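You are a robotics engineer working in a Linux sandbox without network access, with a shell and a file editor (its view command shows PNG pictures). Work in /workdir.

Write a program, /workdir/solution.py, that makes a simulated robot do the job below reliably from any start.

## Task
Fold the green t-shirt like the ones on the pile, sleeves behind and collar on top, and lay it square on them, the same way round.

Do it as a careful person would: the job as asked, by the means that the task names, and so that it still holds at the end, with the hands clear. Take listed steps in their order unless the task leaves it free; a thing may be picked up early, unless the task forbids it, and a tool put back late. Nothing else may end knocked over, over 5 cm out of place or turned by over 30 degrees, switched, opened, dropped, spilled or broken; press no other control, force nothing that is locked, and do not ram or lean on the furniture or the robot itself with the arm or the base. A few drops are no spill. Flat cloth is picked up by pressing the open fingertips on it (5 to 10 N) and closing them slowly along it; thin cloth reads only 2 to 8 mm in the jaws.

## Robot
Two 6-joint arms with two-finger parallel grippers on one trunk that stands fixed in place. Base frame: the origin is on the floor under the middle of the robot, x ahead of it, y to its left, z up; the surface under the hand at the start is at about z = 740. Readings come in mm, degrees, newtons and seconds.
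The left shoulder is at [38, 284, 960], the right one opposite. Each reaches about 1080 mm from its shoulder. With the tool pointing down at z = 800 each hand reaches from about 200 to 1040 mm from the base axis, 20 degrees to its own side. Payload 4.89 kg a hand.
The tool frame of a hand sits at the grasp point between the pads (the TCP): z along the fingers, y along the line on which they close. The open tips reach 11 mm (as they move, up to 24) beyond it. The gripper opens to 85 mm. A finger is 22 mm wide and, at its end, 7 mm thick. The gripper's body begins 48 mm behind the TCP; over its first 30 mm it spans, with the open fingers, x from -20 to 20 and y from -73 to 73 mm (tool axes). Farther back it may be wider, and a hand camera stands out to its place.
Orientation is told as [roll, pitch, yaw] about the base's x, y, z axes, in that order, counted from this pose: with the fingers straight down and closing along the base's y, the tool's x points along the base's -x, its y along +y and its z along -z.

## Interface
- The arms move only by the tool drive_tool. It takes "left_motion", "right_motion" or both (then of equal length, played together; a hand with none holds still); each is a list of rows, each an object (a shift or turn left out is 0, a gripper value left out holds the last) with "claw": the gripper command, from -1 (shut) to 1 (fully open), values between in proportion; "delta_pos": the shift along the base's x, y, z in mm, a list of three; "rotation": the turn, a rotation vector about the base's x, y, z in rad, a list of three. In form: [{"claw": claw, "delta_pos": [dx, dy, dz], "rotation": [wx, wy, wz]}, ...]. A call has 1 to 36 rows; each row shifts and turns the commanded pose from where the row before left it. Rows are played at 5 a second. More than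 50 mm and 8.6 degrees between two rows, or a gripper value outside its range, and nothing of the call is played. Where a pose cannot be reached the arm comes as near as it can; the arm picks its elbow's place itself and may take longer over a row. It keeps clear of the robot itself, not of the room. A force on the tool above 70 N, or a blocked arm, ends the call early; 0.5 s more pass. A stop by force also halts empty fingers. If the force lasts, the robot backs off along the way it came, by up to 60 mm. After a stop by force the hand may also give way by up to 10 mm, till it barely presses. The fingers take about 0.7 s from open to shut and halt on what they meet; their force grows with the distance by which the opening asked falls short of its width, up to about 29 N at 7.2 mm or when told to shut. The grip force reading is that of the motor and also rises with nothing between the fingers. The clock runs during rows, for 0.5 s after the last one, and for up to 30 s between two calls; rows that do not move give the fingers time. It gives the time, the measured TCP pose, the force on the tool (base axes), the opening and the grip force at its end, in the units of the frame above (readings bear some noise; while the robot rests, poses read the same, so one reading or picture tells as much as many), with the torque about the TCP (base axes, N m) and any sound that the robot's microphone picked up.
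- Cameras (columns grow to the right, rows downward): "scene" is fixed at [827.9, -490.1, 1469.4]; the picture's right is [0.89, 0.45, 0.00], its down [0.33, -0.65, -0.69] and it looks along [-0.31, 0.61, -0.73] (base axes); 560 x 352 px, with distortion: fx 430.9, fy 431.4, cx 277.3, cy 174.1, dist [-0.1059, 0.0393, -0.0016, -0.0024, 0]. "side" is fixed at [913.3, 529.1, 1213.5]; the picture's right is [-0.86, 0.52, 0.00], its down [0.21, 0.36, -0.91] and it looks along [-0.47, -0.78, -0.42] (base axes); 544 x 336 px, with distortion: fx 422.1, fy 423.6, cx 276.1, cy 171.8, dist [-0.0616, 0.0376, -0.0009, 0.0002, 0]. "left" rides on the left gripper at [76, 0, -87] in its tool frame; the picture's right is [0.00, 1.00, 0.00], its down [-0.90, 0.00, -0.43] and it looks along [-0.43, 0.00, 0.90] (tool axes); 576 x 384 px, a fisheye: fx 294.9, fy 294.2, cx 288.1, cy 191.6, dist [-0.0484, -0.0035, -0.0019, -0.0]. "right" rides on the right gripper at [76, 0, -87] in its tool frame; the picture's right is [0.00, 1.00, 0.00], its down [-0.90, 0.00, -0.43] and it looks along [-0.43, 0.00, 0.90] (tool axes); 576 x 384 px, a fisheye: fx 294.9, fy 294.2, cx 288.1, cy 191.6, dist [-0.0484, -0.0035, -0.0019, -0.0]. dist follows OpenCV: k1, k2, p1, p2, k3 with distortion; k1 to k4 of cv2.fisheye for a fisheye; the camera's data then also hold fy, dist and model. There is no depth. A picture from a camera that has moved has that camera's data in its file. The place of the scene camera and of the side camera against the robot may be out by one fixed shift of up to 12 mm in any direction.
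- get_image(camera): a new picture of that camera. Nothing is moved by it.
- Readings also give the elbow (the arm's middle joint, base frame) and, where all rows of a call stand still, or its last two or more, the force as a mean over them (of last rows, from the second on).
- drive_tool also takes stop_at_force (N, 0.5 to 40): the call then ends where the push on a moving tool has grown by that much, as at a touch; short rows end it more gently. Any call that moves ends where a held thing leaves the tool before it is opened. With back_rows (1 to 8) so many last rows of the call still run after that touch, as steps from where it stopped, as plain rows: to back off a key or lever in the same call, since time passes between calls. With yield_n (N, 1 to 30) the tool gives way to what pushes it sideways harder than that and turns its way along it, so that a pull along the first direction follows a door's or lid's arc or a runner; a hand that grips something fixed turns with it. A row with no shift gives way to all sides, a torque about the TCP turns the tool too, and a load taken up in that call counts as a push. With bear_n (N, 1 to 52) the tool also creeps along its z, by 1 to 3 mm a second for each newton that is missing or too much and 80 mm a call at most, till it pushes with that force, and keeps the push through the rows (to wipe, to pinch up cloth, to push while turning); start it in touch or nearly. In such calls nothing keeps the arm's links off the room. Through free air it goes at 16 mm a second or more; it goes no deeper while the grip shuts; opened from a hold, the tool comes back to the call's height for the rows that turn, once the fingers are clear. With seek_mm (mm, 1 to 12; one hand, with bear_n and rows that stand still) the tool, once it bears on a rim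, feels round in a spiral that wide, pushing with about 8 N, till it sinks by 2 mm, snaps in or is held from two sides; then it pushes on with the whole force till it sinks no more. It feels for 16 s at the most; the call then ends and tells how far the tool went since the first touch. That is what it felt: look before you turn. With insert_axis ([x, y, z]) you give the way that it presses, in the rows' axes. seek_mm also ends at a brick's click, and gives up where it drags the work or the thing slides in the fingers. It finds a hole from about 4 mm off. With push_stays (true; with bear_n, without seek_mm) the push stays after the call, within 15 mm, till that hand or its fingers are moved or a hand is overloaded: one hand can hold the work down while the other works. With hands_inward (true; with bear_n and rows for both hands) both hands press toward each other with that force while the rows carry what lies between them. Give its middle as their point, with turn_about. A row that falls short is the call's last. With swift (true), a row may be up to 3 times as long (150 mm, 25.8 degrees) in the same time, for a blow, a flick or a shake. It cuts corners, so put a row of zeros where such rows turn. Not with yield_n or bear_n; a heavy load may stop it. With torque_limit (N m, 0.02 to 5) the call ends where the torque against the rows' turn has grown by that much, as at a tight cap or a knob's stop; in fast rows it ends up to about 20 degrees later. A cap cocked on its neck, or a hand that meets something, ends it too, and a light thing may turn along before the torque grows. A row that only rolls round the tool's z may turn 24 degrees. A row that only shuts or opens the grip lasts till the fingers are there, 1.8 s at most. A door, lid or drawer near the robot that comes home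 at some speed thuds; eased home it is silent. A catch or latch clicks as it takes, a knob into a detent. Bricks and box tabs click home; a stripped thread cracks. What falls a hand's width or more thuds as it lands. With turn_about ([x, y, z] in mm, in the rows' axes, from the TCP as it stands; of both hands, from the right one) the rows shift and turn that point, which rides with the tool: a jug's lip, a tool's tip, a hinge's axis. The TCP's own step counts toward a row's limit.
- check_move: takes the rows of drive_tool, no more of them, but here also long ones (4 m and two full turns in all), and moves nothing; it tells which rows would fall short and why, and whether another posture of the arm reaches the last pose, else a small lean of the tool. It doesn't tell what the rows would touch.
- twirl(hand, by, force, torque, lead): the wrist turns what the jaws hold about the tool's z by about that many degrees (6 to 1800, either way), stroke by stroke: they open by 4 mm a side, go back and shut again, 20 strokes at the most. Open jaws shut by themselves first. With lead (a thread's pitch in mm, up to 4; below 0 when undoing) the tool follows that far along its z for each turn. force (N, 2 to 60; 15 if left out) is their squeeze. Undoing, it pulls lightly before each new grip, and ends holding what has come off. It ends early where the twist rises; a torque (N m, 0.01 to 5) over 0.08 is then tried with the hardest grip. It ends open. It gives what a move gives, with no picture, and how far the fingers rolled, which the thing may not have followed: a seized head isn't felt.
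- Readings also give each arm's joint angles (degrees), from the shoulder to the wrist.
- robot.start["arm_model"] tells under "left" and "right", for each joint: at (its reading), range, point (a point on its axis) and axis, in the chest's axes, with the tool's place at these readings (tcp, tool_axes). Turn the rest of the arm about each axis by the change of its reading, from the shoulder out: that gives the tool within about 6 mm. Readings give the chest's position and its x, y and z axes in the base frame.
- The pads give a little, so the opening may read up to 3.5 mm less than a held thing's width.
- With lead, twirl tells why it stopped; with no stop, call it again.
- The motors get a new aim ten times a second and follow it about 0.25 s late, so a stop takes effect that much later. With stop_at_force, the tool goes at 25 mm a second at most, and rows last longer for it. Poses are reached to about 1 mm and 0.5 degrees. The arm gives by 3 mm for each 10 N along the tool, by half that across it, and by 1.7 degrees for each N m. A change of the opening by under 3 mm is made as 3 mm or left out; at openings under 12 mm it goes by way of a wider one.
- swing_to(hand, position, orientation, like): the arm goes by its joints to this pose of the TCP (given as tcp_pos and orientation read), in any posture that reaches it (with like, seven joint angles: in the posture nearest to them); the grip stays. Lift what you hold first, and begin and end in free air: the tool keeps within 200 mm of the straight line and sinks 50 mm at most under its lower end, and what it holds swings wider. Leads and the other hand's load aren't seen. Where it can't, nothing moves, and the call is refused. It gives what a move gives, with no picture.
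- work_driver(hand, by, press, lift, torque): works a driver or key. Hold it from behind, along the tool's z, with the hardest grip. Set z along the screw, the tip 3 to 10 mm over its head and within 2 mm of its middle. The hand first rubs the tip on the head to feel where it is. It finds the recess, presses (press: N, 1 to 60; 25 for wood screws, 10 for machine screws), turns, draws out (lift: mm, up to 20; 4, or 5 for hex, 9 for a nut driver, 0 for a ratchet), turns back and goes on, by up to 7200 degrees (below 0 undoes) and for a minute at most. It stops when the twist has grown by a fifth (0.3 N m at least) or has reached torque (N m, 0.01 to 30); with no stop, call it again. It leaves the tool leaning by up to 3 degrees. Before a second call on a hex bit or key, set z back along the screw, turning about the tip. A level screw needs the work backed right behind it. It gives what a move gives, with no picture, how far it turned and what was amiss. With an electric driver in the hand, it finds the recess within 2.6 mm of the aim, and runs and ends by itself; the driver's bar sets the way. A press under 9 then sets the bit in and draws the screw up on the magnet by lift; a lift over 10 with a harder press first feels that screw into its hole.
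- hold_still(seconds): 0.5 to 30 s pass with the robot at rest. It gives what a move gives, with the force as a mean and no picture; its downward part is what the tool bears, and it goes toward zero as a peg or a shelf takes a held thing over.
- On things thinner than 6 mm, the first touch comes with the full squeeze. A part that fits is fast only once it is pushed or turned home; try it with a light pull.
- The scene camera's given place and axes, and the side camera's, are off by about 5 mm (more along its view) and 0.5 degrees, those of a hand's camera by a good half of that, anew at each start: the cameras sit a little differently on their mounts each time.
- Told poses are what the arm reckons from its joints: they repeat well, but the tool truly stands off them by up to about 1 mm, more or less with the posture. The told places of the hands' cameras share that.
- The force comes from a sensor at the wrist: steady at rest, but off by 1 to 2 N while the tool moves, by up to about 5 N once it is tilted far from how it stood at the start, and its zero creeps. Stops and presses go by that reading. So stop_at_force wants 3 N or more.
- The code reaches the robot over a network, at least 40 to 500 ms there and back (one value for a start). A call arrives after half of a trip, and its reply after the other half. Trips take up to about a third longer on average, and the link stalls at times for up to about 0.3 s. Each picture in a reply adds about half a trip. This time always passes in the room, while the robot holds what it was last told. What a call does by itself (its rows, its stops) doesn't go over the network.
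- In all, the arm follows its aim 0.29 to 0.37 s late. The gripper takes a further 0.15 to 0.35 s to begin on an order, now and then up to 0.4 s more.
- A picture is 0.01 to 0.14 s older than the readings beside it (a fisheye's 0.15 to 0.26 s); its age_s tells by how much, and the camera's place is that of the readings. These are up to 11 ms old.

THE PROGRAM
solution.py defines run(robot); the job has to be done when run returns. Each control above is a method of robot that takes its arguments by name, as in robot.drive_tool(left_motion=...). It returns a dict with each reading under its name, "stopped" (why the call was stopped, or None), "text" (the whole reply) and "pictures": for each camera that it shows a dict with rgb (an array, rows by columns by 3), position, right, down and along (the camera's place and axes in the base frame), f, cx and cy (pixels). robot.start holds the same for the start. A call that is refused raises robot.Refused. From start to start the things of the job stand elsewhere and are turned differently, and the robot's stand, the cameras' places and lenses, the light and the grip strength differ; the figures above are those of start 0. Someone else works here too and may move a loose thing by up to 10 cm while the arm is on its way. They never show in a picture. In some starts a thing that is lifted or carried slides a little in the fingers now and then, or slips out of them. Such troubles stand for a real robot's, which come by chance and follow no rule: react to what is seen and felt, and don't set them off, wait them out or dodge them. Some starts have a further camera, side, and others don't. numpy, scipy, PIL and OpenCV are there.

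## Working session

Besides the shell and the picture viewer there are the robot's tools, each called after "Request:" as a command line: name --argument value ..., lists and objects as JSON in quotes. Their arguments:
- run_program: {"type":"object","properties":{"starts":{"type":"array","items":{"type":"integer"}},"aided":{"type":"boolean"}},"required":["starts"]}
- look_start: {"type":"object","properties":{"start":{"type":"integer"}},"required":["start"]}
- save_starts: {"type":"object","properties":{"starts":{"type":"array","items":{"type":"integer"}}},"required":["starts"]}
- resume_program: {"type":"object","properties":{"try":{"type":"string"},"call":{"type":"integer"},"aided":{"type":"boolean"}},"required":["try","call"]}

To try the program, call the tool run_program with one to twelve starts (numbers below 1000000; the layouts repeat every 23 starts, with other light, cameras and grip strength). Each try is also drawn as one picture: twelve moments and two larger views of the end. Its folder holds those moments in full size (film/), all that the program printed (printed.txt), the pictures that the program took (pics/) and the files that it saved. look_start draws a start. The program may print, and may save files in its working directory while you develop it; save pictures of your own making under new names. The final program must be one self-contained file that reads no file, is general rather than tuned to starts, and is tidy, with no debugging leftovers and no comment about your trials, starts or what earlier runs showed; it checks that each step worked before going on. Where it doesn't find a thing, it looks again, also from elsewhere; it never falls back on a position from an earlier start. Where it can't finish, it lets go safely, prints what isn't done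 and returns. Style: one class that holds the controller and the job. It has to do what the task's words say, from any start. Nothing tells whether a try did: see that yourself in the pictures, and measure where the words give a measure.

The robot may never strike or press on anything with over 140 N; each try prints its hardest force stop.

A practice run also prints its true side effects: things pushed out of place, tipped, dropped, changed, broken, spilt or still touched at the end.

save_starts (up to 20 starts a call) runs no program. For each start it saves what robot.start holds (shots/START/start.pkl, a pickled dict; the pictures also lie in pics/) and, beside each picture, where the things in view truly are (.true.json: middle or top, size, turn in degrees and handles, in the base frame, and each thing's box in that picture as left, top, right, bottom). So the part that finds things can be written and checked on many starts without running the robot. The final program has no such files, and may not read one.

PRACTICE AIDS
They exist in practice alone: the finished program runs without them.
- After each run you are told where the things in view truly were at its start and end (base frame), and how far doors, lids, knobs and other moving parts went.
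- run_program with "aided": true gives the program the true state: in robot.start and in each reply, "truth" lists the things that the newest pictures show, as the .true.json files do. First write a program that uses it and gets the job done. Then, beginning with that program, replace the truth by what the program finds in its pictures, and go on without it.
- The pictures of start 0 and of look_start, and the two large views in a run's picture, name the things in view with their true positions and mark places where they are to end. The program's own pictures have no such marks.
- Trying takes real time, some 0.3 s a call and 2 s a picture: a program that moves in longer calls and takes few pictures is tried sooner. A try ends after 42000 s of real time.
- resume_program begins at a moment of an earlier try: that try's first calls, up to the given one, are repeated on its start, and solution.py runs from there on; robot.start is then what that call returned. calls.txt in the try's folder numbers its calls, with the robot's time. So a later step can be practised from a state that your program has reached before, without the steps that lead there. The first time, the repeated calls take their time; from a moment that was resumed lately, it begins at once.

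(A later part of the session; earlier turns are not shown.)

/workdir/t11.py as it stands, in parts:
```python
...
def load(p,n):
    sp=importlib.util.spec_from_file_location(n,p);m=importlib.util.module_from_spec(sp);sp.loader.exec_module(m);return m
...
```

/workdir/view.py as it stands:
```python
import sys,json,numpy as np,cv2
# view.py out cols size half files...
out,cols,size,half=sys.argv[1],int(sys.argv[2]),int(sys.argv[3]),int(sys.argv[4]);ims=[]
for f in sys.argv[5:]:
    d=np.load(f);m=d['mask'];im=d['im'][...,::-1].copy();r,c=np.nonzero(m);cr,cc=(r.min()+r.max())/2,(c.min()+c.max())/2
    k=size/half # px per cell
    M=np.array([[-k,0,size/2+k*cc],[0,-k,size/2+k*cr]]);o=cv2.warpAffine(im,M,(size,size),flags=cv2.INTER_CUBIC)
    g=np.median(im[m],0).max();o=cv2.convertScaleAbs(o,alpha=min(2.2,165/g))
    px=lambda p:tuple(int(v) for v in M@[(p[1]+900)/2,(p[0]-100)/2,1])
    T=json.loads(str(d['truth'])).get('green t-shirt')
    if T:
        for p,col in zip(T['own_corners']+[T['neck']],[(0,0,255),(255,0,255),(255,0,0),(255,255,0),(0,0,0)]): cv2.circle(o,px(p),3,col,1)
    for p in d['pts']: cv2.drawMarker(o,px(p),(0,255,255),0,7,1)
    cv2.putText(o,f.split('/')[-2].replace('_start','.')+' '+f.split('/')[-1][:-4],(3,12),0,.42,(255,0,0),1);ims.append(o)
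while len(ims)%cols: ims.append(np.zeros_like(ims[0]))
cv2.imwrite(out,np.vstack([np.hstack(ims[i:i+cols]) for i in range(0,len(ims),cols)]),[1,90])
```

Request:
run_program --starts '[276,278,279,281,282,283,284,287,290,292,296,298]' --aided true

```text
start 276: the program ran to its end; ended at 410 s after 146 calls; force stops 0; side effects: none; picture: runs/017_start276/film.png
truly, at the start (base frame, mm): green t-shirt middle [764.0, -18.0, 766.0], its own corners (two of the hem, then the upper outer ends) [[783.0, -16.0, 741.0], [728.0, 22.0, 741.0], [693.0, 45.0, 745.0], [855.0, -56.0, 741.0]], the middle of its top edge [715.0, 86.0, 741.0], 24% lying open; folded red t-shirt middle [620.0, -420.0, 771.0], turned -83.0 degrees; folded blue t-shirt middle [632.0, -411.0, 750.0], turned -86.0 degrees
truly, at the end (base frame, mm): green t-shirt middle [632.0, 173.0, 751.0], its own corners (two of the hem, then the upper outer ends) [[777.0, -34.0, 742.0], [472.0, 10.0, 757.0], [468.0, 316.0, 742.0], [802.0, 329.0, 749.0]], the middle of its top edge [630.0, 226.0, 742.0], 65% lying open; folded red t-shirt middle [620.0, -420.0, 771.0], turned -83.0 degrees; folded blue t-shirt middle [632.0, -411.0, 750.0], turned -86.0 degrees
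truly, parts that move: white cake box lid flap turns from 90 (shut) to 0 (open) degrees: 0 at the start, 0 to 0 on the way, 0 at the end; white cake box left lid wing turns from 90 (shut) to 0 (open) degrees: 0 at the start, 0 to 0 on the way, 0 at the end; white cake box lid turns from 90 (shut) to 0 (open) degrees: 0 at the start, 0 to 0 on the way, 0 at the end
not done: the shirt is not folded and on the pile

start 278: the program ran to its end; ended at 370 s after 168 calls; force stops 0; side effects: none; picture: runs/017_start278/film.png
truly, at the start (base frame, mm): green t-shirt middle [771.0, -96.0, 766.0], its own corners (two of the hem, then the upper outer ends) [[790.0, -100.0, 741.0], [748.0, -48.0, 741.0], [721.0, -15.0, 745.0], [847.0, -159.0, 741.0]], the middle of its top edge [755.0, 18.0, 741.0], 24% lying open; folded red t-shirt middle [764.0, -506.0, 771.0], turned -105.0 degrees; folded blue t-shirt middle [773.0, -506.0, 750.0], turned -107.0 degrees
truly, at the end (base frame, mm): green t-shirt middle [689.0, -2.0, 746.0], its own corners (two of the hem, then the upper outer ends) [[867.0, 124.0, 750.0], [887.0, -123.0, 750.0], [584.0, -221.0, 746.0], [566.0, 150.0, 760.0]], the middle of its top edge [493.0, 6.0, 742.0], 85% lying open
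truly, parts that move: white cake box lid flap turns from 90 (shut) to 0 (open) degrees: 0 at the start, 0 to 0 on the way, 0 at the end
not done: the shirt is not folded and on the pile

start 279: the program ran to its end; ended at 416 s after 155 calls; force stops 0; side effects: none; picture: runs/017_start279/film.png
truly, at the start (base frame, mm): green t-shirt middle [758.0, 242.0, 766.0], its own corners (two of the hem, then the upper outer ends) [[775.0, 236.0, 741.0], [740.0, 293.0, 741.0], [718.0, 328.0, 745.0], [825.0, 170.0, 741.0]], the middle of its top edge [755.0, 357.0, 741.0], 24% lying open; folded red t-shirt middle [804.0, -118.0, 771.0], turned -83.0 degrees; folded blue t-shirt middle [816.0, -109.0, 750.0], turned -86.0 degrees
truly, at the end (base frame, mm): green t-shirt middle [698.0, 335.0, 750.0], its own corners (two of the hem, then the upper outer ends) [[550.0, 148.0, 743.0], [845.0, 136.0, 748.0], [849.0, 422.0, 743.0], [530.0, 448.0, 760.0]], the middle of its top edge [713.0, 342.0, 757.0], 65% lying open; white cake box left lid wing middle [596.0, -522.0, 741.0], turned to 0.0 degrees (shut 90.0, open 0.0)
truly, parts that move: white cake box lid flap turns from 90 (shut) to 0 (open) degrees: 0 at the start, 0 to 0 on the way, 0 at the end; white cake box right lid wing turns from 90 (shut) to 0 (open) degrees: 0 at the start, 0 to 0 on the way, 0 at the end; white cake box lid turns from 90 (shut) to 0 (open) degrees: 0 at the start, 0 to 0 on the way, 0 at the end; white cake box left lid wing turns from 90 (shut) to 0 (open) degrees: 0 at the start, 0 to 0 on the way, 0 at the end
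not done: the shirt is not folded and on the pile

start 281: the program ran to its end; ended at 432 s after 179 calls; force stops 0; side effects: none; picture: runs/017_start281/film.png
truly, at the start (base frame, mm): green t-shirt middle [801.0, -78.0, 766.0], its own corners (two of the hem, then the upper outer ends) [[817.0, -88.0, 741.0], [795.0, -25.0, 741.0], [780.0, 15.0, 745.0], [852.0, -162.0, 741.0]], the middle of its top edge [822.0, 35.0, 741.0], 24% lying open; folded red t-shirt middle [750.0, -385.0, 771.0], turned -102.0 degrees; folded blue t-shirt middle [760.0, -386.0, 750.0], turned -105.0 degrees
truly, at the end (base frame, mm): green t-shirt middle [681.0, -7.0, 745.0], its own corners (two of the hem, then the upper outer ends) [[850.0, 219.0, 748.0], [535.0, 207.0, 751.0], [568.0, -140.0, 756.0], [843.0, -85.0, 741.0]], the middle of its top edge [667.0, -202.0, 742.0], 88% lying open
truly, parts that move: white cake box lid flap turns from 90 (shut) to 0 (open) degrees: 0 at the start, 0 to 0 on the way, 0 at the end
not done: the shirt is not folded and on the pile

start 282: the program ran to its end; ended at 436 s after 169 calls; force stops 0; side effects: none; picture: runs/017_start282/film.png
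truly, at the start (base frame, mm): green t-shirt middle [737.0, -37.0, 766.0], its own corners (two of the hem, then the upper outer ends) [[754.0, -44.0, 741.0], [722.0, 14.0, 741.0], [701.0, 51.0, 745.0], [801.0, -112.0, 741.0]], the middle of its top edge [740.0, 78.0, 741.0], 24% lying open; folded red t-shirt middle [808.0, -502.0, 771.0], turned -64.0 degrees; folded blue t-shirt middle [815.0, -497.0, 750.0], turned -67.0 degrees
truly, at the end (base frame, mm): green t-shirt middle [753.0, 3.0, 746.0], its own corners (two of the hem, then the upper outer ends) [[953.0, 157.0, 770.0], [939.0, -131.0, 760.0], [676.0, -172.0, 741.0], [692.0, 183.0, 741.0]], the middle of its top edge [552.0, 7.0, 742.0], 86% lying open
truly, parts that move: white cake box lid flap turns from 90 (shut) to 0 (open) degrees: 0 at the start, 0 to 0 on the way, 0 at the end; white cake box right lid wing turns from 90 (shut) to 0 (open) degrees: 0 at the start, 0 to 0 on the way, 0 at the end; white cake box lid turns from 90 (shut) to 0 (open) degrees: 0 at the start, 0 to 0 on the way, 0 at the end; white cake box left lid wing turns from 90 (shut) to 0 (open) degrees: 0 at the start, 0 to 0 on the way, 0 at the end
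not done: the shirt is not folded and on the pile

start 283: the program ran to its end; ended at 426 s after 149 calls; force stops 0; side effects: none; picture: runs/017_start283/film.png
truly, at the start (base frame, mm): green t-shirt middle [780.0, -71.0, 766.0], its own corners (two of the hem, then the upper outer ends) [[794.0, -84.0, 741.0], [785.0, -18.0, 741.0], [779.0, 24.0, 745.0], [812.0, -165.0, 741.0]], the middle of its top edge [825.0, 35.0, 741.0], 24% lying open; folded red t-shirt middle [722.0, -378.0, 771.0], turned -101.0 degrees; folded blue t-shirt middle [732.0, -380.0, 750.0], turned -103.0 degrees
truly, at the end (base frame, mm): green t-shirt middle [695.0, 129.0, 744.0], its own corners (two of the hem, then the upper outer ends) [[549.0, -98.0, 742.0], [854.0, -93.0, 749.0], [867.0, 208.0, 741.0], [485.0, 228.0, 706.0]], the middle of its top edge [697.0, 323.0, 742.0], 94% lying open
truly, parts that move: white cake box lid flap turns from 90 (shut) to 0 (open) degrees: 0 at the start, 0 to 0 on the way, 0 at the end
not done: the shirt is not folded and on the pile

start 284: the program ran to its end; ended at 334 s after 137 calls; force stops 0; side effects: none; picture: runs/017_start284/film.png
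truly, at the start (base frame, mm): green t-shirt middle [707.0, 47.0, 766.0], its own corners (two of the hem, then the upper outer ends) [[721.0, 34.0, 741.0], [713.0, 101.0, 741.0], [707.0, 142.0, 745.0], [738.0, -46.0, 741.0]], the middle of its top edge [753.0, 153.0, 741.0], 24% lying open; folded red t-shirt middle [790.0, -412.0, 771.0], turned -77.0 degrees; folded blue t-shirt middle [800.0, -400.0, 750.0], turned -80.0 degrees
truly, at the end (base frame, mm): green t-shirt middle [736.0, 16.0, 745.0], its own corners (two of the hem, then the upper outer ends) [[932.0, 137.0, 748.0], [932.0, -123.0, 744.0], [615.0, -207.0, 750.0], [623.0, 181.0, 766.0]], the middle of its top edge [538.0, 36.0, 742.0], 88% lying open
truly, parts that move: white cake box lid flap turns from 90 (shut) to 0 (open) degrees: 0 at the start, 0 to 0 on the way, 0 at the end; white cake box lid turns from 90 (shut) to 0 (open) degrees: 0 at the start, 0 to 0 on the way, 0 at the end; white cake box right lid wing turns from 90 (shut) to 0 (open) degrees: 0 at the start, 0 to 0 on the way, 0 at the end; white cake box left lid wing turns from 90 (shut) to 0 (open) degrees: 0 at the start, 0 to 0 on the way, 0 at the end
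not done: the shirt is not folded and on the pile

start 287: the program ran to its end; ended at 405 s after 193 calls; force stops 0; side effects: none; picture: runs/017_start287/film.png
truly, at the start (base frame, mm): green t-shirt middle [512.0, 104.0, 766.0], its own corners (two of the hem, then the upper outer ends) [[531.0, 104.0, 741.0], [478.0, 145.0, 741.0], [444.0, 170.0, 745.0], [601.0, 61.0, 741.0]], the middle of its top edge [468.0, 210.0, 741.0], 24% lying open; folded red t-shirt middle [373.0, -338.0, 771.0], turned -103.0 degrees; folded blue t-shirt middle [383.0, -339.0, 750.0], turned -106.0 degrees
truly, at the end (base frame, mm): green t-shirt middle [445.0, 107.0, 745.0], its own corners (two of the hem, then the upper outer ends) [[652.0, 264.0, 754.0], [675.0, -13.0, 748.0], [399.0, -112.0, 741.0], [355.0, 239.0, 761.0]], the middle of its top edge [250.0, 80.0, 743.0], 89% lying open; folded red t-shirt middle [373.0, -338.0, 771.0], turned -103.0 degrees; folded blue t-shirt middle [383.0, -339.0, 750.0], turned -106.0 degrees; white cake box lid flap middle [407.0, -609.0, 741.0], turned to 0.0 degrees (shut 90.0, open 0.0)
truly, parts that move: white cake box lid flap turns from 90 (shut) to 0 (open) degrees: 0 at the start, 0 to 0 on the way, 0 at the end; white cake box left lid wing turns from 90 (shut) to 0 (open) degrees: 0 at the start, 0 to 0 on the way, 0 at the end; white cake box lid turns from 90 (shut) to 0 (open) degrees: 0 at the start, 0 to 0 on the way, 0 at the end
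not done: the shirt is not folded and on the pile

start 290: the program ran to its end; ended at 360 s after 151 calls; force stops 0; side effects: none; picture: runs/017_start290/film.png
truly, at the start (base frame, mm): green t-shirt middle [499.0, -75.0, 766.0], its own corners (two of the hem, then the upper outer ends) [[514.0, -86.0, 741.0], [497.0, -22.0, 741.0], [485.0, 19.0, 745.0], [543.0, -164.0, 741.0]], the middle of its top edge [529.0, 36.0, 741.0], 24% lying open; folded red t-shirt middle [473.0, -546.0, 771.0], turned -67.0 degrees; folded blue t-shirt middle [481.0, -539.0, 750.0], turned -69.0 degrees
truly, at the end (base frame, mm): green t-shirt middle [563.0, 0.0, 745.0], its own corners (two of the hem, then the upper outer ends) [[786.0, 154.0, 742.0], [776.0, -139.0, 742.0], [477.0, -149.0, 746.0], [444.0, 225.0, 754.0]], the middle of its top edge [365.0, -1.0, 742.0], 93% lying open; folded red t-shirt middle [473.0, -546.0, 771.0], turned -67.0 degrees; folded blue t-shirt middle [481.0, -539.0, 750.0], turned -69.0 degrees
truly, parts that move: white cake box lid flap turns from 90 (shut) to 0 (open) degrees: 0 at the start, 0 to 0 on the way, 0 at the end; white cake box lid turns from 90 (shut) to 0 (open) degrees: 0 at the start, 0 to 0 on the way, 0 at the end; white cake box left lid wing turns from 90 (shut) to 0 (open) degrees: 0 at the start, 0 to 0 on the way, 0 at the end; white cake box right lid wing turns from 90 (shut) to 0 (open) degrees: 0 at the start, 0 to 0 on the way, 0 at the end
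not done: the shirt is not folded and on the pile

start 292: the program ran to its end; ended at 334 s after 136 calls; force stops 0; side effects: none; picture: runs/017_start292/film.png
truly, at the start (base frame, mm): green t-shirt middle [744.0, -60.0, 766.0], its own corners (two of the hem, then the upper outer ends) [[762.0, -65.0, 741.0], [722.0, -11.0, 741.0], [697.0, 22.0, 745.0], [817.0, -126.0, 741.0]], the middle of its top edge [731.0, 54.0, 741.0], 24% lying open; folded red t-shirt middle [613.0, -367.0, 771.0], turned -107.0 degrees; folded blue t-shirt middle [622.0, -365.0, 750.0], turned -110.0 degrees
truly, at the end (base frame, mm): green t-shirt middle [627.0, 24.0, 746.0], its own corners (two of the hem, then the upper outer ends) [[814.0, 181.0, 747.0], [802.0, -98.0, 760.0], [537.0, -206.0, 741.0], [497.0, 217.0, 748.0]], the middle of its top edge [427.0, 20.0, 742.0], 87% lying open; folded red t-shirt middle [613.0, -367.0, 771.0], turned -107.0 degrees; folded blue t-shirt middle [622.0, -365.0, 750.0], turned -110.0 degrees
truly, parts that move: white cake box lid flap turns from 90 (shut) to 0 (open) degrees: 0 at the start, 0 to 0 on the way, 0 at the end
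not done: the shirt is not folded and on the pile

start 296: the program ran to its end; ended at 240 s after 105 calls; force stops 0; side effects: none; picture: runs/017_start296/film.png
truly, at the start (base frame, mm): green t-shirt middle [583.0, 400.0, 766.0], its own corners (two of the hem, then the upper outer ends) [[599.0, 388.0, 741.0], [582.0, 453.0, 741.0], [571.0, 494.0, 745.0], [626.0, 310.0, 741.0]], the middle of its top edge [615.0, 510.0, 741.0], 24% lying open; folded red t-shirt middle [590.0, 20.0, 771.0], turned -75.0 degrees; folded blue t-shirt middle [599.0, 33.0, 750.0], turned -78.0 degrees
truly, at the end (base frame, mm): green t-shirt middle [523.0, 385.0, 750.0], its own corners (two of the hem, then the upper outer ends) [[323.0, 250.0, 753.0], [307.0, 517.0, 753.0], [601.0, 364.0, 745.0], [661.0, 227.0, 757.0]], the middle of its top edge [694.0, 478.0, 742.0], 67% lying open
truly, parts that move: white cake box lid flap turns from 90 (shut) to 0 (open) degrees: 0 at the start, 0 to 0 on the way, 0 at the end; white cake box left lid wing turns from 90 (shut) to 0 (open) degrees: 0 at the start, 0 to 0 on the way, 0 at the end; white cake box lid turns from 90 (shut) to 0 (open) degrees: 0 at the start, 0 to 0 on the way, 0 at the end; white cake box left back ear turns from 90 (shut) to 0 (open) degrees: 0 at the start, 0 to 0 on the way, 0 at the end; white cake box back wall turns from 90 (shut) to 0 (open) degrees: -0 at the start, -0 to -0 on the way, -0 at the end; white cake box right lid wing turns from 90 (shut) to 0 (open) degrees: 0 at the start, 0 to 0 on the way, 0 at the end; white cake box right back ear turns from 90 (shut) to 0 (open) degrees: 0 at the start, 0 to 0 on the way, 0 at the end
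not done: the shirt is not folded and on the pile

start 298: the program ran to its end; ended at 435 s after 203 calls; force stops 0; side effects: none; picture: runs/017_start298/film.png
truly, at the start (base frame, mm): green t-shirt middle [481.0, -69.0, 766.0], its own corners (two of the hem, then the upper outer ends) [[497.0, -79.0, 741.0], [476.0, -16.0, 741.0], [462.0, 24.0, 745.0], [530.0, -155.0, 741.0]], the middle of its top edge [504.0, 43.0, 741.0], 24% lying open; folded red t-shirt middle [483.0, -488.0, 771.0], turned -121.0 degrees; folded blue t-shirt middle [491.0, -485.0, 750.0], turned -124.0 degrees
truly, at the end (base frame, mm): green t-shirt middle [451.0, 90.0, 747.0], its own corners (two of the hem, then the upper outer ends) [[658.0, 237.0, 744.0], [672.0, -33.0, 742.0], [386.0, -106.0, 741.0], [353.0, 238.0, 745.0]], the middle of its top edge [273.0, 76.0, 742.0], 86% lying open; folded red t-shirt middle [483.0, -488.0, 771.0], turned -121.0 degrees; folded blue t-shirt middle [491.0, -485.0, 750.0], turned -124.0 degrees
truly, parts that move: white cake box lid flap turns from 90 (shut) to 0 (open) degrees: 0 at the start, 0 to 0 on the way, 0 at the end; white cake box lid turns from 90 (shut) to 0 (open) degrees: 0 at the start, 0 to 0 on the way, 0 at the end; white cake box right lid wing turns from 90 (shut) to 0 (open) degrees: 0 at the start, 0 to 0 on the way, 0 at the end; white cake box left lid wing turns from 90 (shut) to 0 (open) degrees: 0 at the start, 0 to 0 on the way, 0 at the end
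not done: the shirt is not folded and on the pile
```

```bash
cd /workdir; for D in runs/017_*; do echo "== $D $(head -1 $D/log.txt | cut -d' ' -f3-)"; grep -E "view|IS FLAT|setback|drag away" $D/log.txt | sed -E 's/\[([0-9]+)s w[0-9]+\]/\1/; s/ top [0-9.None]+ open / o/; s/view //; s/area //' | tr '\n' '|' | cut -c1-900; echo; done
```

```text
== runs/017_start276 VAR {'TOP': 'CD', 'SPOIL': 'xxx'}
18 1 free 34 o0.24|64 2 hem 110 o0.73|104 3 top75 129 o0.86|155 4 hem 98 o0.68|190 5 flat 142 o0.94|190 IS FLAT|190 6 SPOILcross 142 o0.94|241 7 hem 131 o0.87|282 8 top63 126 o0.83|321 9 hem 117 o0.77|354 10 top75 133 o0.89|

== runs/017_start278 VAR {'TOP': 'A', 'SPOIL': 'ixx'}
15 1 free 34 o0.24|49 2 SPOILhem 108 o0.73|82 3 top45 120 o0.81|114 4 hem 125 o0.84|143 5 flat 139 o0.93|143 IS FLAT|143 6 SPOILcross 139 o0.93|180 7 hem 132 o0.89|216 8 flat 136 o0.92|216 IS FLAT|216 9 SPOILcross 136 o0.92|254 10 hem 123 o0.83|290 11 flat 135 o0.91|290 IS FLAT|290 12 SPOILcross 135 o0.91|328 13 hem 129 o0.89|365 14 flat 127 o0.85|365 IS FLAT|

== runs/017_start279 VAR {'TOP': 'CD', 'SPOIL': 'jdx'}
17 1 free 35 o0.24|58 2 SPOILhem 103 o0.68|92 3 top63 110 o0.73|148 4 hem 112 o0.73|204 5 hem 145 o0.95|240 6 flat 148 o0.99|240 IS FLAT|240 drag away|268 7 free 44 o0.29|318 8 hem 113 o0.75|358 9 top75 135 o0.88|

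== runs/017_start281 VAR {'TOP': 'B', 'SPOIL': 'xxx'}
15 1 free 34 o0.24|60 2 hem 111 o0.74|90 3 flat 140 o0.93|90 IS FLAT|90 4 SPOILcross 140 o0.93|139 5 hem 133 o0.88|175 6 top36 128 o0.84|205 7 hem 129 o0.85|237 8 flat 135 o0.88|237 IS FLAT|237 9 SPOILcross 135 o0.88|296 10 hem 130 o0.86|328 11 top36 122 o0.8|345 setback: a move ended early (stopped in row 3 (left hand): the held thing left the tool; the commanded pose is now the measured one)|360 12 free 65 o0.44|396 13 hem 82 o0.54|

== runs/017_start282 VAR {'TOP': 'CD', 'SPOIL': 'ixx'}
14 1 free 34 o0.24|59 2 SPOILhem 103 o0.68|92 3 free 106 o0.7|127 4 top63 114 o0.74|182 5 hem 112 o0.75|215 6 flat 138 o0.92|215 IS FLAT|215 7 SPOILcross 138 o0.92|261 8 hem 129 o0.86|295 9 top75 124 o0.81|347 10 hem 110 o0.73|403 11 hem 137 o0.9|

== runs/017_start283 VAR {'TOP': 'A', 'SPOIL': 'jdx'}
19 1 free 34 o0.24|77 2 SPOILhem 108 o0.73|115 3 top45 114 o0.76|162 4 hem 121 o0.8|204 5 flat 142 o0.96|204 IS FLAT|204 drag away|232 6 free 47 o0.32|278 7 free 72 o0.48|319 8 hem 114 o0.77|358 9 top45 133 o0.89|

== runs/017_start284 VAR {'TOP': 'B', 'SPOIL': 'ixx'}
15 1 free 34 o0.24|67 2 SPOILhem 112 o0.74|98 3 top36 115 o0.76|126 4 hem 108 o0.7|158 5 flat 139 o0.92|158 IS FLAT|158 6 SPOILcross 139 o0.92|204 7 hem 128 o0.85|237 8 flat 142 o0.95|237 IS FLAT|237 9 SPOILcross 142 o0.95|297 10 hem 132 o0.87|330 11 flat 134 o0.88|330 IS FLAT|

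== runs/017_start287 VAR {'TOP': 'A', 'SPOIL': 'xdx'}
15 1 free 34 o0.24|51 2 hem 102 o0.69|83 3 top45 116 o0.79|115 4 hem 142 o0.95|145 5 flat 133 o0.9|145 IS FLAT|145 6 SPOILcross 133 o0.9|178 7 hem 117 o0.79|215 8 top45 124 o0.84|244 9 hem 118 o0.78|275 10 flat 131 o0.88|275 IS FLAT|275 drag away|299 11 free 44 o0.3|337 12 hem 97 o0.65|373 13 free 105 o0.69|

== runs/017_start290 VAR {'TOP': 'B', 'SPOIL': 'xdx'}
17 1 free 33 o0.24|60 2 hem 110 o0.74|97 3 flat 137 o0.92|97 IS FLAT|97 4 SPOILcross 137 o0.92|138 5 hem 111 o0.75|179 6 flat 138 o0.94|179 IS FLAT|179 drag away|204 7 free 49 o0.34|245 8 hem 99 o0.66|283 9 top36 131 o0.89|319 10 hem 121 o0.82|354 11 flat 137 o0.93|354 IS FLAT|

== runs/017_start292 VAR {'TOP': 'A', 'SPOIL': 'xxx'}
17 1 free 35 o0.24|56 2 hem 111 o0.72|91 3 flat 148 o0.96|91 IS FLAT|91 4 SPOILcross 148 o0.96|132 5 hem 138 o0.9|171 6 flat 142 o0.93|171 IS FLAT|171 7 SPOILcross 142 o0.93|210 8 hem 133 o0.87|248 9 flat 130 o0.84|248 IS FLAT|248 10 SPOILcross 130 o0.84|291 11 hem 131 o0.85|329 12 flat 133 o0.87|329 IS FLAT|

== runs/017_start296 VAR {'TOP': 'B', 'SPOIL': 'jdx'}
14 1 free 34 o0.24|53 setback: a hand did not get where it was sent|60 2 SPOILhem 102 o0.66|93 3 top36 112 o0.74|124 4 hem 117 o0.77|156 5 flat 133 o0.87|156 IS FLAT|156 drag away|182 6 free 42 o0.29|230 setback: a hand did not get where it was sent|233 setback: a hand did not get where it was sent|234 setback: a hand did not get where it was sent|235 setback: a hand did not get where it was sent|236 setback: a hand did not get where it was sent|237 setback: a hand did not get where it was sent|238 setback: a hand did not get where it was sent|239 setback: a hand did not get where it was sent|

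== runs/017_start298 VAR {'TOP': 'CD', 'SPOIL': 'xdx'}
16 1 free 34 o0.24|57 2 hem 104 o0.7|91 3 flat 139 o0.93|91 IS FLAT|91 4 SPOILcross 139 o0.93|126 5 hem 128 o0.86|163 6 flat 133 o0.89|163 IS FLAT|163 drag away|187 7 free 43 o0.29|210 setback: a hand did not get where it was sent|222 8 free 45 o0.31|263 9 free 51 o0.36|298 10 free 70 o0.49|331 11 free 79 o0.55|363 12 hem 126 o0.84|398 13 free 124 o0.83|
```

```bash
cd /workdir && for s in 296 298 281; do echo "=== $s"; grep -v "^ *\^\|^Traceback\|_force\|_torque\|chest" runs/017_start$s/tb.txt | grep -v "^    " | cut -c1-330 | head -$([ $s = 296 ] && echo 62 || echo 20); done; grep -A4 -B4 "^\[230s\|^\[53s" runs/017_start296/log.txt | cut -c1-260
```

```text
=== 296
[53] Traceback (most recent call last):
  File "solution.py", line 1127, in attempt
  File "solution.py", line 1244, in step
  File "solution.py", line 1139, in step
  File "solution.py", line 1110, in advance
  File "solution.py", line 1206, in spread
  File "solution.py", line 814, in spread
  File "solution.py", line 411, in carry
  File "solution.py", line 1224, in move
  File "solution.py", line 349, in move
RuntimeError: a hand did not get where it was sent
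t: 53.2
left_tcp_pos: [638.6, 481.7, 802.7]
left_orientation: [-0.2, -0.1, 0.1]
left_finger_gap: 3.5
left_joint angles: [-19.5, 28.3, 0.0, 109.3, 137.7, 89.7, -19.4]
left_elbow: [252.2, 481.0, 1334.1]
left hand out of reach, approached as far as the arm can: row 20 (row 20: the arm would meet the other arm; short by 27.0 mm and 0.0 degrees)
right_tcp_pos: [346.4, 479.1, 799.9]
right_orientation: [12.3, -12.0, -0.9]
right_finger_gap: 5.5
right_joint angles: [65.7, 69.2, 0.0, 36.7, 122.0, 95.8, 64.5]
right_elbow: [217.1, -54.9, 1111.0]
right hand out of reach, approached as far as the arm can: row 20 (row 20: the arm would meet the other arm; short by 22.0 mm and 5.0 degrees)
left joints allow a turn about the tool's z of: [150.0, -190.0]
right joints allow a turn about the tool's z of: [110.0, -240.0]
[230] Traceback (most recent call last):
  File "solution.py", line 1127, in attempt
  File "solution.py", line 1244, in step
  File "solution.py", line 1139, in step
  File "solution.py", line 1110, in advance
  File "solution.py", line 1206, in spread
  File "solution.py", line 814, in spread
  File "solution.py", line 411, in carry
  File "solution.py", line 1224, in move
  File "solution.py", line 349, in move
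RuntimeError: a hand did not get where it was sent
t: 229.6
left_tcp_pos: [664.9, 494.1, 796.3]
left_orientation: [0.0, 0.2, 0.4]
left_finger_gap: 2.9
left_joint angles: [-19.7, 31.8, 0.0, 104.4, 135.9, 90.0, -19.2]
left_elbow: [272.8, 489.0, 1321.0]
left hand out of reach, approached as far as the arm can: row 20 (row 20: the arm would meet the other arm; short by 13.0 mm and 0.0 degrees)
right_tcp_pos: [321.7, 498.7, 791.8]
right_orientation: [8.6, -8.1, -0.4]
right_finger_gap: 3.5
right_joint angles: [67.1, 77.1, 0.0, 19.6, 107.8, 94.0, 66.4]
right_elbow: [214.7, -35.9, 1055.0]
left joints allow a turn about the tool's z of: [150.0, -190.0]
right joints allow a turn about the tool's z of: [100.0, -240.0]
[233] Traceback (most recent call last):
  File "solution.py", line 1127, in attempt
  File "solution.py", line 868, in put_down
  File "solution.py", line 1222, in let_go
  File "solution.py", line 680, in let_go
  File "solution.py", line 1224, in move
  File "solution.py", line 349, in move
RuntimeError: a hand did not get where it was sent
t: 232.6
left_tcp_pos: [664.8, 493.4, 845.7]
left_orientation: [0.0, 0.2, 0.6]
=== 298
[210] Traceback (most recent call last):
  File "solution.py", line 1127, in attempt
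  File "solution.py", line 1244, in step
  File "solution.py", line 1139, in step
  File "solution.py", line 1110, in advance
  File "solution.py", line 1206, in spread
  File "solution.py", line 814, in spread
  File "solution.py", line 411, in carry
  File "solution.py", line 1224, in move
  File "solution.py", line 349, in move
RuntimeError: a hand did not get where it was sent
t: 209.9
left_tcp_pos: [322.3, -173.6, 1192.4]
left_orientation: [-7.0, -7.0, 0.2]
left_finger_gap: 2.8
left_joint angles: [54.9, 14.6, 0.0, 69.2, 93.6, 91.7, 54.5]
left_elbow: [115.9, 329.0, 1371.0]
left hand out of reach, approached as far as the arm can: row 4 (row 4: the arm would meet the other arm; short by 23.0 mm and 2.0 degrees)
right_tcp_pos: [662.9, -199.8, 1189.1]
right_orientation: [-0.1, 0.1, -0.2]
=== 281
[345] Traceback (most recent call last):
  File "solution.py", line 1127, in attempt
  File "solution.py", line 1244, in step
  File "solution.py", line 1139, in step
  File "solution.py", line 1110, in advance
  File "solution.py", line 1206, in spread
  File "solution.py", line 811, in spread
  File "solution.py", line 411, in carry
  File "solution.py", line 1224, in move
  File "solution.py", line 345, in move
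  File "solution.py", line 319, in drive
RuntimeError: a move ended early (stopped in row 3 (left hand): the held thing left the tool; the commanded pose is now the measured one)
t: 344.7
left_tcp_pos: [600.2, 112.9, 1254.3]
left_orientation: [0.0, 0.3, -89.7]
left_mean force: [-0.09, -0.13, 0.17]
left_finger_gap: 0.0
left_joint angles: [17.3, 19.1, 0.0, 50.8, 69.9, 90.3, -72.5]
left_elbow: [190.9, 372.1, 1362.1]
right_tcp_pos: [599.8, -113.4, 1253.9]
[14s w63] view 1 free area 34 top 813.0 open 0.24
[14s w63] chord 239
[14s w96] plan {'left': [[582, 524, 740, 104, 0, 0], [620, 340, 1111, 26, 0, 0], [642, 550, 751, 0, 0, 0]], 'right': [[640, 292, 740, 104, 2, -10], [428, 246, 1111, 26, 8, -8], [348, 550, 751, 0, -23, -23]]}
[36s w311] pinched l 5.5 z742 r 5.5 z742
[53s w1069] setback: a hand did not get where it was sent
[54s w1119] let go l 3.5 r 5.5 
[60s w1223] spreading the shirt
[60s w1223] view 2 SPOILhem area 102 top 781.0 open 0.66
[60s w1223] chord 235
--
[182s w3720] view 6 free area 42 top 830.0 open 0.29
[182s w3720] chord 340
[182s w3739] plan {'left': [[526, 548, 740, 107, 0, 0], [636, 348, 1111, 27, 0, 0], [642, 550, 751, 0, 0, 0]], 'right': [[624, 222, 740, 107, 0, 0], [394, 227, 1111, 27, 0, 0], [348, 550, 751, 0, -23, -23]]}
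[212s w3958] pinched l 2.3 z743 r 4.1 z741
[230s w4715] setback: a hand did not get where it was sent
[230s w4715] let go l 2.9 r 3.5 
[233s w4826] setback: a hand did not get where it was sent
[234s w4834] setback: a hand did not get where it was sent
[235s w4840] setback: a hand did not get where it was sent
[236s w4845] setback: a hand did not get where it was sent
```

```bash
cd /workdir && python3 view.py tmp/a.jpg 8 230 330 runs/017_start278/v0[2-5]* runs/017_start283/v0[2-9]* runs/017_start287/v0[2-5]* runs/017_start287/v0[7-9]* runs/017_start287/v1* runs/017_start281/v0[5-8]* runs/017_start281/v1* runs/017_start284/v0[2-5]* runs/017_start290/v0[7-9]* runs/017_start290/v1* runs/017_start296/v0[2-6]*  runs/017_start298/v0[7-9]* runs/017_start298/v1*
```

```text
(no output)
```

View /workdir/tmp/a.jpg

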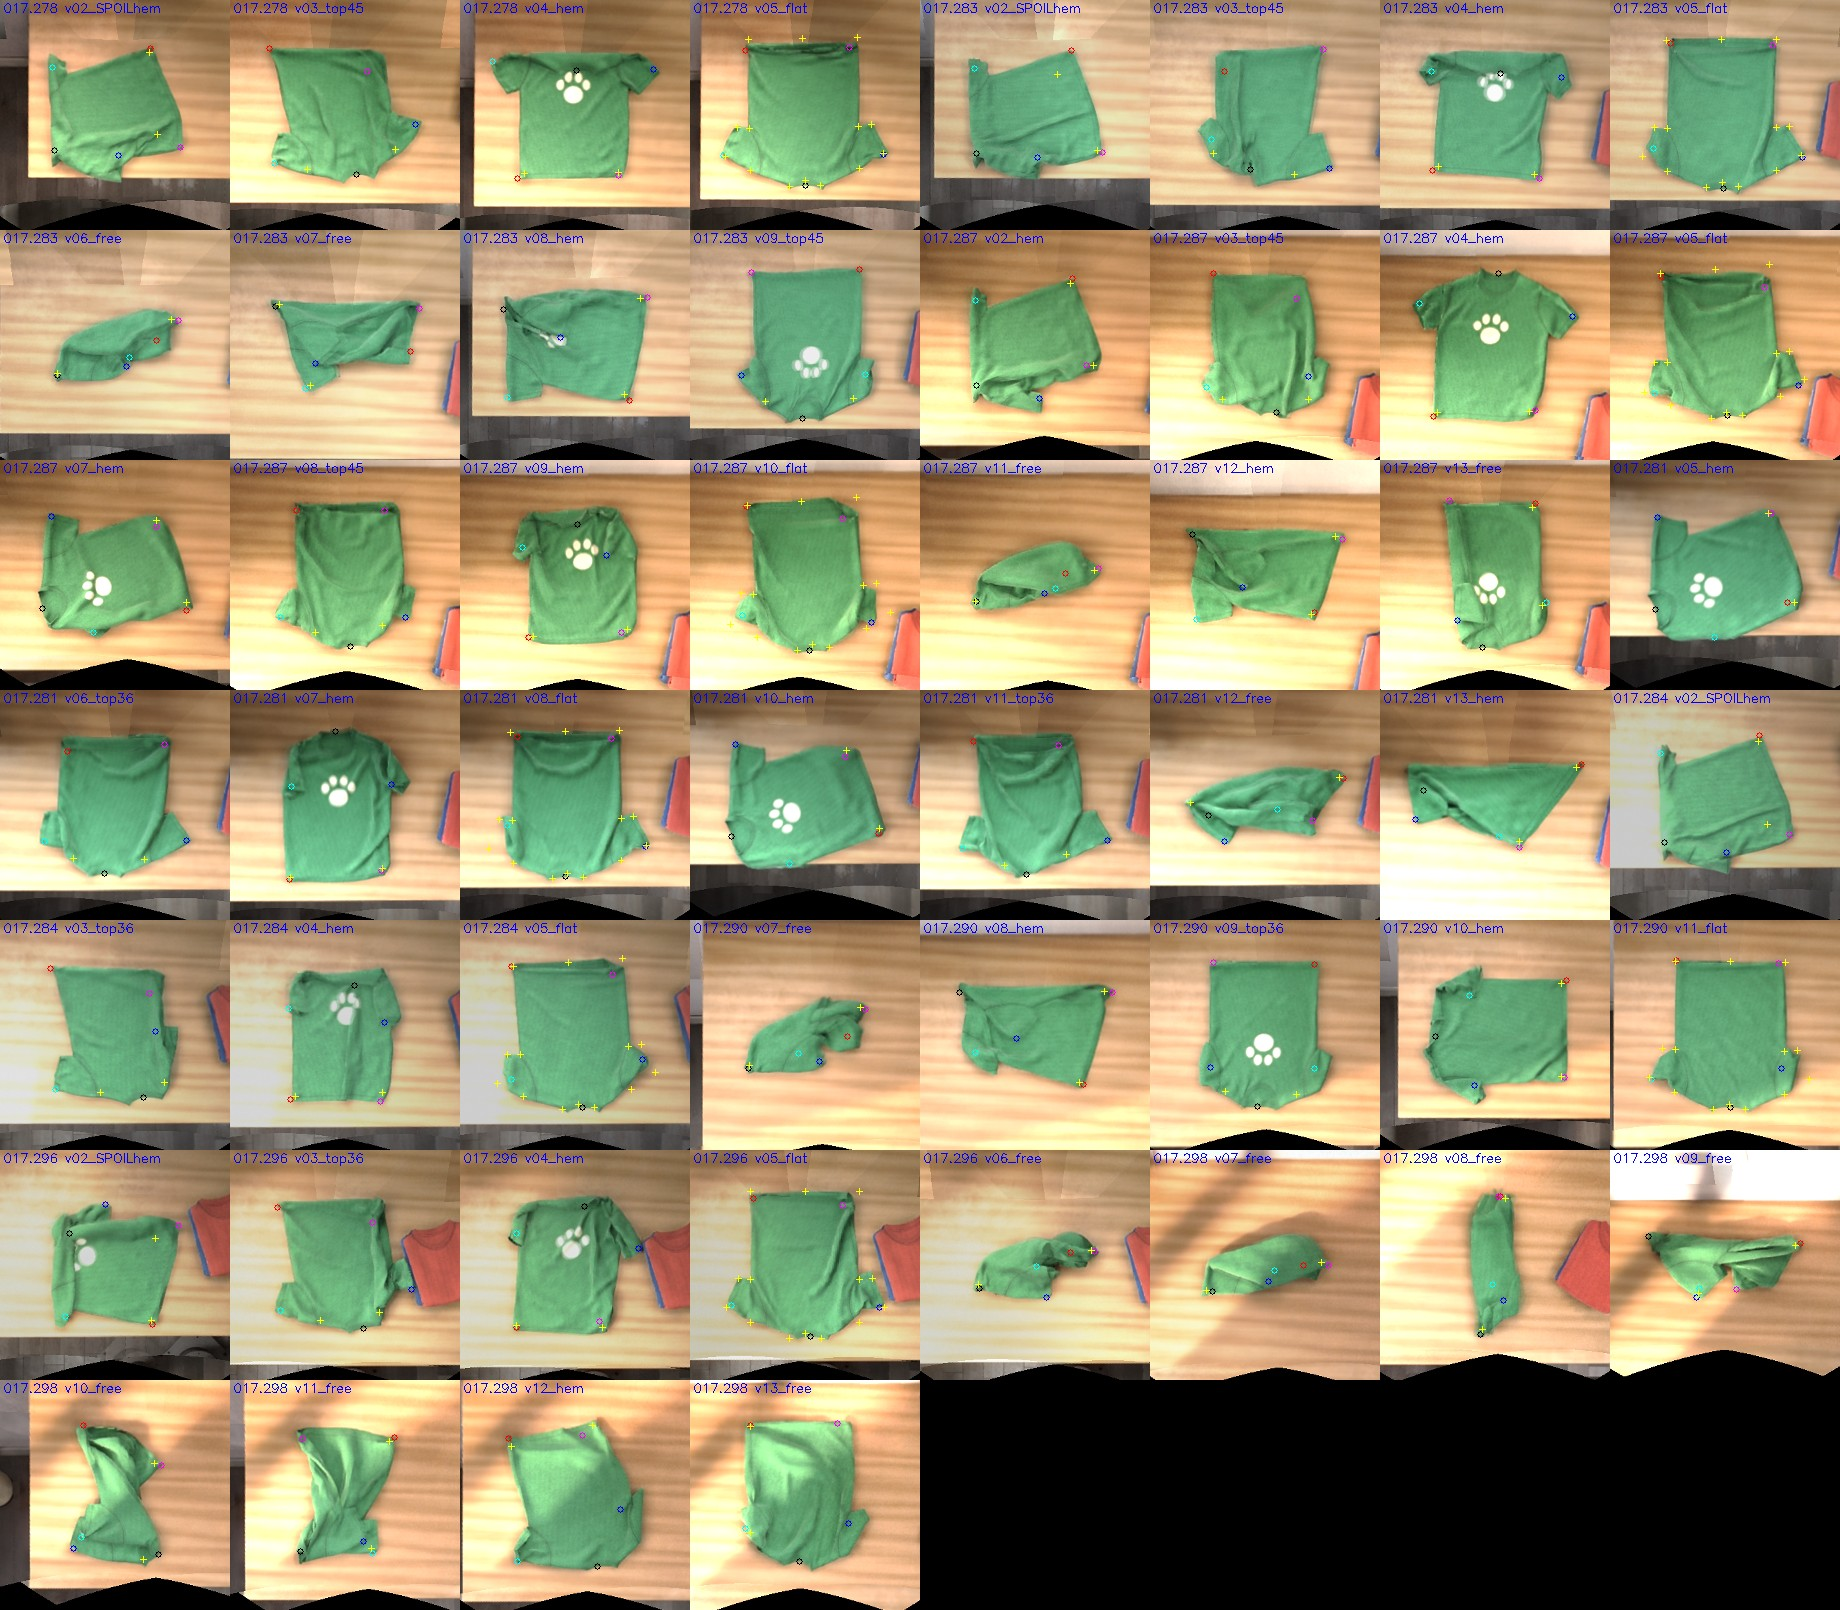

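```bash
cd /workdir && grep -E "^\[|_tcp_pos|orientation|joint angles|_elbow|out of reach|in (put_down|let_go|travel|look|carry)" runs/017_start296/tb.txt | sed -n '12,200p' | cut -c1-250 | sed 's/out of reach, approached as far as the arm can//' | awk '/^\[/{n++} n<=4 || n==8' ; sed -n 22,30p <(grep -v "^ *\^\|^Traceback\|_force\|_torque\|chest\|^  " runs/017_start298/tb.txt) | cut -c1-200; cat kin.py; python3 - <<'E'
import pickle,json
s=pickle.load(open('/workdir/shots/20/start.pkl','rb'));print(json.dumps(s['arm_model']['left'])[:1500])
E
```

```text
right hand : row 20 (row 20: the arm would meet the other arm; short by 22.0 mm and 5.0 degrees)
[230] Traceback (most recent call last):
  File "solution.py", line 411, in carry
left_tcp_pos: [664.9, 494.1, 796.3]
left_orientation: [0.0, 0.2, 0.4]
left_joint angles: [-19.7, 31.8, 0.0, 104.4, 135.9, 90.0, -19.2]
left_elbow: [272.8, 489.0, 1321.0]
left hand : row 20 (row 20: the arm would meet the other arm; short by 13.0 mm and 0.0 degrees)
right_tcp_pos: [321.7, 498.7, 791.8]
right_orientation: [8.6, -8.1, -0.4]
right_joint angles: [67.1, 77.1, 0.0, 19.6, 107.8, 94.0, 66.4]
right_elbow: [214.7, -35.9, 1055.0]
[233] Traceback (most recent call last):
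  File "solution.py", line 868, in put_down
  File "solution.py", line 1222, in let_go
  File "solution.py", line 680, in let_go
left_tcp_pos: [664.8, 493.4, 845.7]
left_orientation: [0.0, 0.2, 0.6]
left_joint angles: [-19.6, 27.1, 0.0, 102.6, 129.5, 90.1, -19.0]
left_elbow: [245.1, 478.0, 1337.9]
right_tcp_pos: [317.7, 498.3, 828.0]
right_orientation: [8.7, -8.1, -0.4]
right_joint angles: [67.3, 75.2, 0.0, 18.2, 104.5, 94.1, 66.7]
right_elbow: [211.9, -38.1, 1069.0]
right hand : row 3 (row 3: the arm would meet the other arm; short by 17.0 mm and 0.0 degrees)
[234] Traceback (most recent call last):
  File "solution.py", line 463, in look
  File "solution.py", line 443, in travel
left_tcp_pos: [664.7, 493.6, 854.5]
left_orientation: [0.0, 0.2, 0.6]
left_joint angles: [-19.6, 26.3, 0.0, 102.2, 128.4, 90.1, -19.0]
left_elbow: [239.8, 476.9, 1341.0]
right_tcp_pos: [315.9, 498.6, 831.4]
right_orientation: [8.7, -8.1, -0.4]
right_joint angles: [67.4, 74.9, 0.0, 18.2, 104.2, 94.1, 66.8]
right_elbow: [211.0, -38.2, 1071.1]
right hand : row 1 (row 1: the arm would meet the other arm; short by 24.0 mm and 0.0 degrees)
[235] Traceback (most recent call last):
  File "solution.py", line 463, in look
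  File "solution.py", line 443, in travel
left_tcp_pos: [664.7, 493.6, 854.5]
left_orientation: [0.0, 0.2, 0.6]
left_joint angles: [-19.6, 26.3, 0.0, 102.2, 128.4, 90.1, -19.0]
left_elbow: [239.8, 476.9, 1341.0]
right_tcp_pos: [314.6, 498.6, 833.7]
right_orientation: [8.7, -8.1, -0.4]
right_joint angles: [67.5, 74.7, 0.0, 18.4, 104.1, 94.1, 66.8]
right_elbow: [210.9, -38.9, 1072.0]
right hand : row 1 (row 1: the arm would meet the other arm; short by 21.0 mm and 0.0 degrees)
[239] Traceback (most recent call last):
  File "solution.py", line 443, in travel
left_tcp_pos: [664.7, 493.6, 854.5]
left_orientation: [0.0, 0.2, 0.6]
left_joint angles: [-19.6, 26.3, 0.0, 102.2, 128.4, 90.1, -19.0]
left_elbow: [239.8, 476.9, 1341.0]
right_tcp_pos: [314.6, 498.6, 833.7]
right_orientation: [8.7, -8.1, -0.4]
right_joint angles: [67.5, 74.7, 0.0, 18.4, 104.1, 94.1, 66.8]
right_elbow: [210.9, -38.9, 1072.0]
right hand : row 1 (row 1: the arm would meet the other arm; short by 22.0 mm and 0.0 degrees)
import numpy as np
from scipy.spatial.transform import Rotation as Rot
SIDE={'left':1.,'right':-1.}
def unit(a): a=np.radians(a);return np.array([np.cos(a),np.sin(a)])
def axes(P):
    P=np.atleast_2d(P)
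    lean=Rot.from_rotvec(np.c_[-P[:,5],P[:,4],0*P[:,0]],degrees=True)
    R=(lean*Rot.from_rotvec(np.c_[0*P[:,:2],P[:,3]],degrees=True)).as_matrix()
    return -R[:,:,0],R[:,:,1],-R[:,:,2]
def arm(hand,P):
    P=np.atleast_2d(P);s=SIDE[hand];x,y,z=axes(P)
    tcp=P[:,:3]-24*z;W=tcp-242*z;S=np.array([60,420*s,960.]);d=W-S
    rho=np.hypot(d[:,0],d[:,1]);phi=np.arctan2(d[:,1],d[:,0])+s*np.arcsin(np.minimum(134/rho,1))
    e=np.c_[np.cos(phi),np.sin(phi),0*phi];n=np.c_[-np.sin(phi),np.cos(phi),0*phi]
    a=np.cross(z,n);a/=np.linalg.norm(a,axis=1)[:,None]
    w2=W-100*a;w1=w2+127*s*n
    r=((w2-S)*e).sum(1);h=w2[:,2]-960;D=np.hypot(r,h)
    up=np.arctan2(h,r)+np.arccos(np.clip((425**2+D*D-392**2)/(850*D),-1,1))
    el=S+425*(np.cos(up)[:,None]*e+np.sin(up)[:,None]*[0,0,1])-7*s*n
    roll=np.degrees(np.arctan2((a*y).sum(1),-(a*x).sum(1)))
    pts=[(el,65),(el-131*s*n,65)]+[(el+(w1-el)*k,45) for k in(.2,.4,.6,.8,1)]+[(w1+30*s*n,45),((w1+w2)/2,45),(w2,48),(w2-25*a,45),((w2+W)/2,45),(W-20*z,47),(W+40*z,45),(W+100*z,42),(W+155*z,40),
         (tcp-50*z+45*y,26),(tcp-50*z-45*y,26),(tcp,26),(tcp+84*x-103*z,33)]
    slack=np.minimum.reduce([800-D,r-170,(165-abs(roll))*3])
    return np.stack([p for p,_ in pts],1),np.array([q for _,q in pts],float),slack
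def gap(A,B,rad):
    d=np.linalg.norm(A[:,None,:,None]-B[None,:,None,:],axis=-1)-rad[:,None]-rad[None,:]
    return d.min((2,3))
{"at": [-28.74, -15.18, 0.0, 118.38, 103.21, 90.0, -28.75], "range": [[-170.0, 170.0], [-95.0, 112.0], [0.0, 0.0], [2.0, 164.0], [-66.0, 273.0], [-170.0, 170.0], [-175.0, 175.0]], "point": [[60.0, 420.0, 0.0], [126.4, 299.0, 0.0], [126.4, 299.0, 0.0], [-34.2, 360.4, 410.2], [300.4, 543.9, 320.7], [361.5, 432.5, 320.7], [449.2, 480.6, 220.7]], "axis": [[0.0, 0.0, -1.0], [-0.4808, 0.8768, 0.0], [0.0, 0.0, 0.0], [-0.4808, 0.8768, 0.0], [0.4808, -0.8768, 0.0], [0.8768, 0.4808, 0.0003], [-0.0002, -0.0001, 1.0]], "slides": [false, false, false, false, false, false, false], "tcp": [449.2, 480.6, 78.6], "tool_axes": [[-1.0, 0.0003, -0.0002], [0.0003, 1.0, 0.0001], [0.0002, 0.0001, -1.0]]}
```

```bash
cd /workdir && ls runs/017_start296/film; grep -l "other arm" runs/*/tb.txt runs/*/log.txt 2>/dev/null; grep -h -B12 -A6 "other arm" runs/01[0-6]*/tb.txt | grep -E "_tcp_pos|orientation|other arm" | cut -c1-200 | head -40
```

```text
00_0s.png
01_14s.png
02_42s.png
03_53s.png
04_71s.png
05_86s.png
06_105s.png
07_124s.png
08_150s.png
09_175s.png
10_230s.png
11_240s.png
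runs/011_start152/tb.txt
runs/011_start158/tb.txt
runs/012_start173/tb.txt
runs/012_start181/tb.txt
runs/014_start227/tb.txt
runs/017_start296/tb.txt
runs/017_start298/tb.txt
runs/009_start72/log.txt
runs/011_start158/log.txt
runs/012_start181/log.txt
runs/014_start227/log.txt
left_tcp_pos: [414.3, -484.7, 857.7]
left_orientation: [7.7, -20.7, -66.9]
left hand out of reach, approached as far as the arm can: row 12 (row 12: the arm would meet the other arm; short by 20.0 mm and 0.0 degrees)
right_tcp_pos: [459.5, -626.9, 850.1]
right_orientation: [22.5, 0.0, -65.6]
right hand out of reach, approached as far as the arm can: row 12 (row 12: the arm would meet the other arm; short by 10.0 mm and 1.0 degrees)
<run_path>.Setback: a move ended early (stopped in row 20 (left hand): the arm was blocked (arm near the other arm); the commanded pose is now the measured one)
left_tcp_pos: [644.6, 442.2, 824.8]
left_orientation: [0.5, -0.3, -0.1]
left hand out of reach, approached as far as the arm can: row 20 (row 20: the arm would meet the other arm; short by 24.0 mm and 0.0 degrees)
right_tcp_pos: [342.6, 438.3, 823.9]
right_orientation: [4.0, -3.8, 0.1]
right hand out of reach, approached as far as the arm can: row 20 (row 20: the arm would meet the other arm; short by 23.0 mm and 5.0 degrees)
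stopped in row 20 (left hand): the arm was blocked (arm near the other arm); the commanded pose is now the measured one
left_tcp_pos: [598.5, -309.4, 932.9]
left_orientation: [-0.5, -27.7, 11.7]
left hand out of reach, approached as far as the arm can: row 2 (row 2: the arm would meet the other arm; short by 22.0 mm and 0.0 degrees)
right_tcp_pos: [840.8, -268.1, 890.3]
right_orientation: [0.3, 0.2, 12.3]
left_tcp_pos: [641.2, 499.3, 801.9]
left_orientation: [0.3, -0.1, 0.1]
left hand out of reach, approached as far as the arm can: row 20 (row 20: the arm would meet the other arm; short by 27.0 mm and 0.0 degrees)
right_tcp_pos: [344.0, 498.1, 799.2]
right_orientation: [12.0, -11.9, -1.6]
right hand out of reach, approached as far as the arm can: row 20 (row 20: the arm would meet the other arm; short by 22.0 mm and 5.0 degrees)
<run_path>.Setback: a move ended early (stopped in row 3 (left hand): the arm was blocked (arm near the other arm); the commanded pose is now the measured one)
left_tcp_pos: [438.7, 382.5, 832.2]
left_orientation: [14.8, -16.2, -88.9]
left hand out of reach, approached as far as the arm can: row 3 (row 3: the arm would meet the other arm; short by 12.0 mm and 0.0 degrees)
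right_tcp_pos: [434.9, 271.2, 829.8]
right_orientation: [-40.2, 0.0, 93.6]
right hand out of reach, approached as far as the arm can: row 3 (row 3: the arm would meet the other arm; short by 12.0 mm and 1.0 degrees)
stopped in row 3 (left hand): the arm was blocked (arm near the other arm); the commanded pose is now the measured one
left_tcp_pos: [438.6, 418.8, 830.8]
left_orientation: [15.9, -15.4, -92.8]
left hand out of reach, approached as far as the arm can: row 2 (row 2: the arm would meet the other arm; short by 11.0 mm and 0.0 degrees)
right_tcp_pos: [432.9, 292.7, 832.6]
right_orientation: [-39.6, -0.3, 89.2]
right hand out of reach, approached as far as the arm can: row 2 (row 2: the arm would meet the other arm; short by 18.0 mm and 2.0 degrees)
<run_path>.Setback: a move ended early (stopped in row 1 (left hand): the arm was blocked (arm near the other arm); the commanded pose is now the measured one)
```

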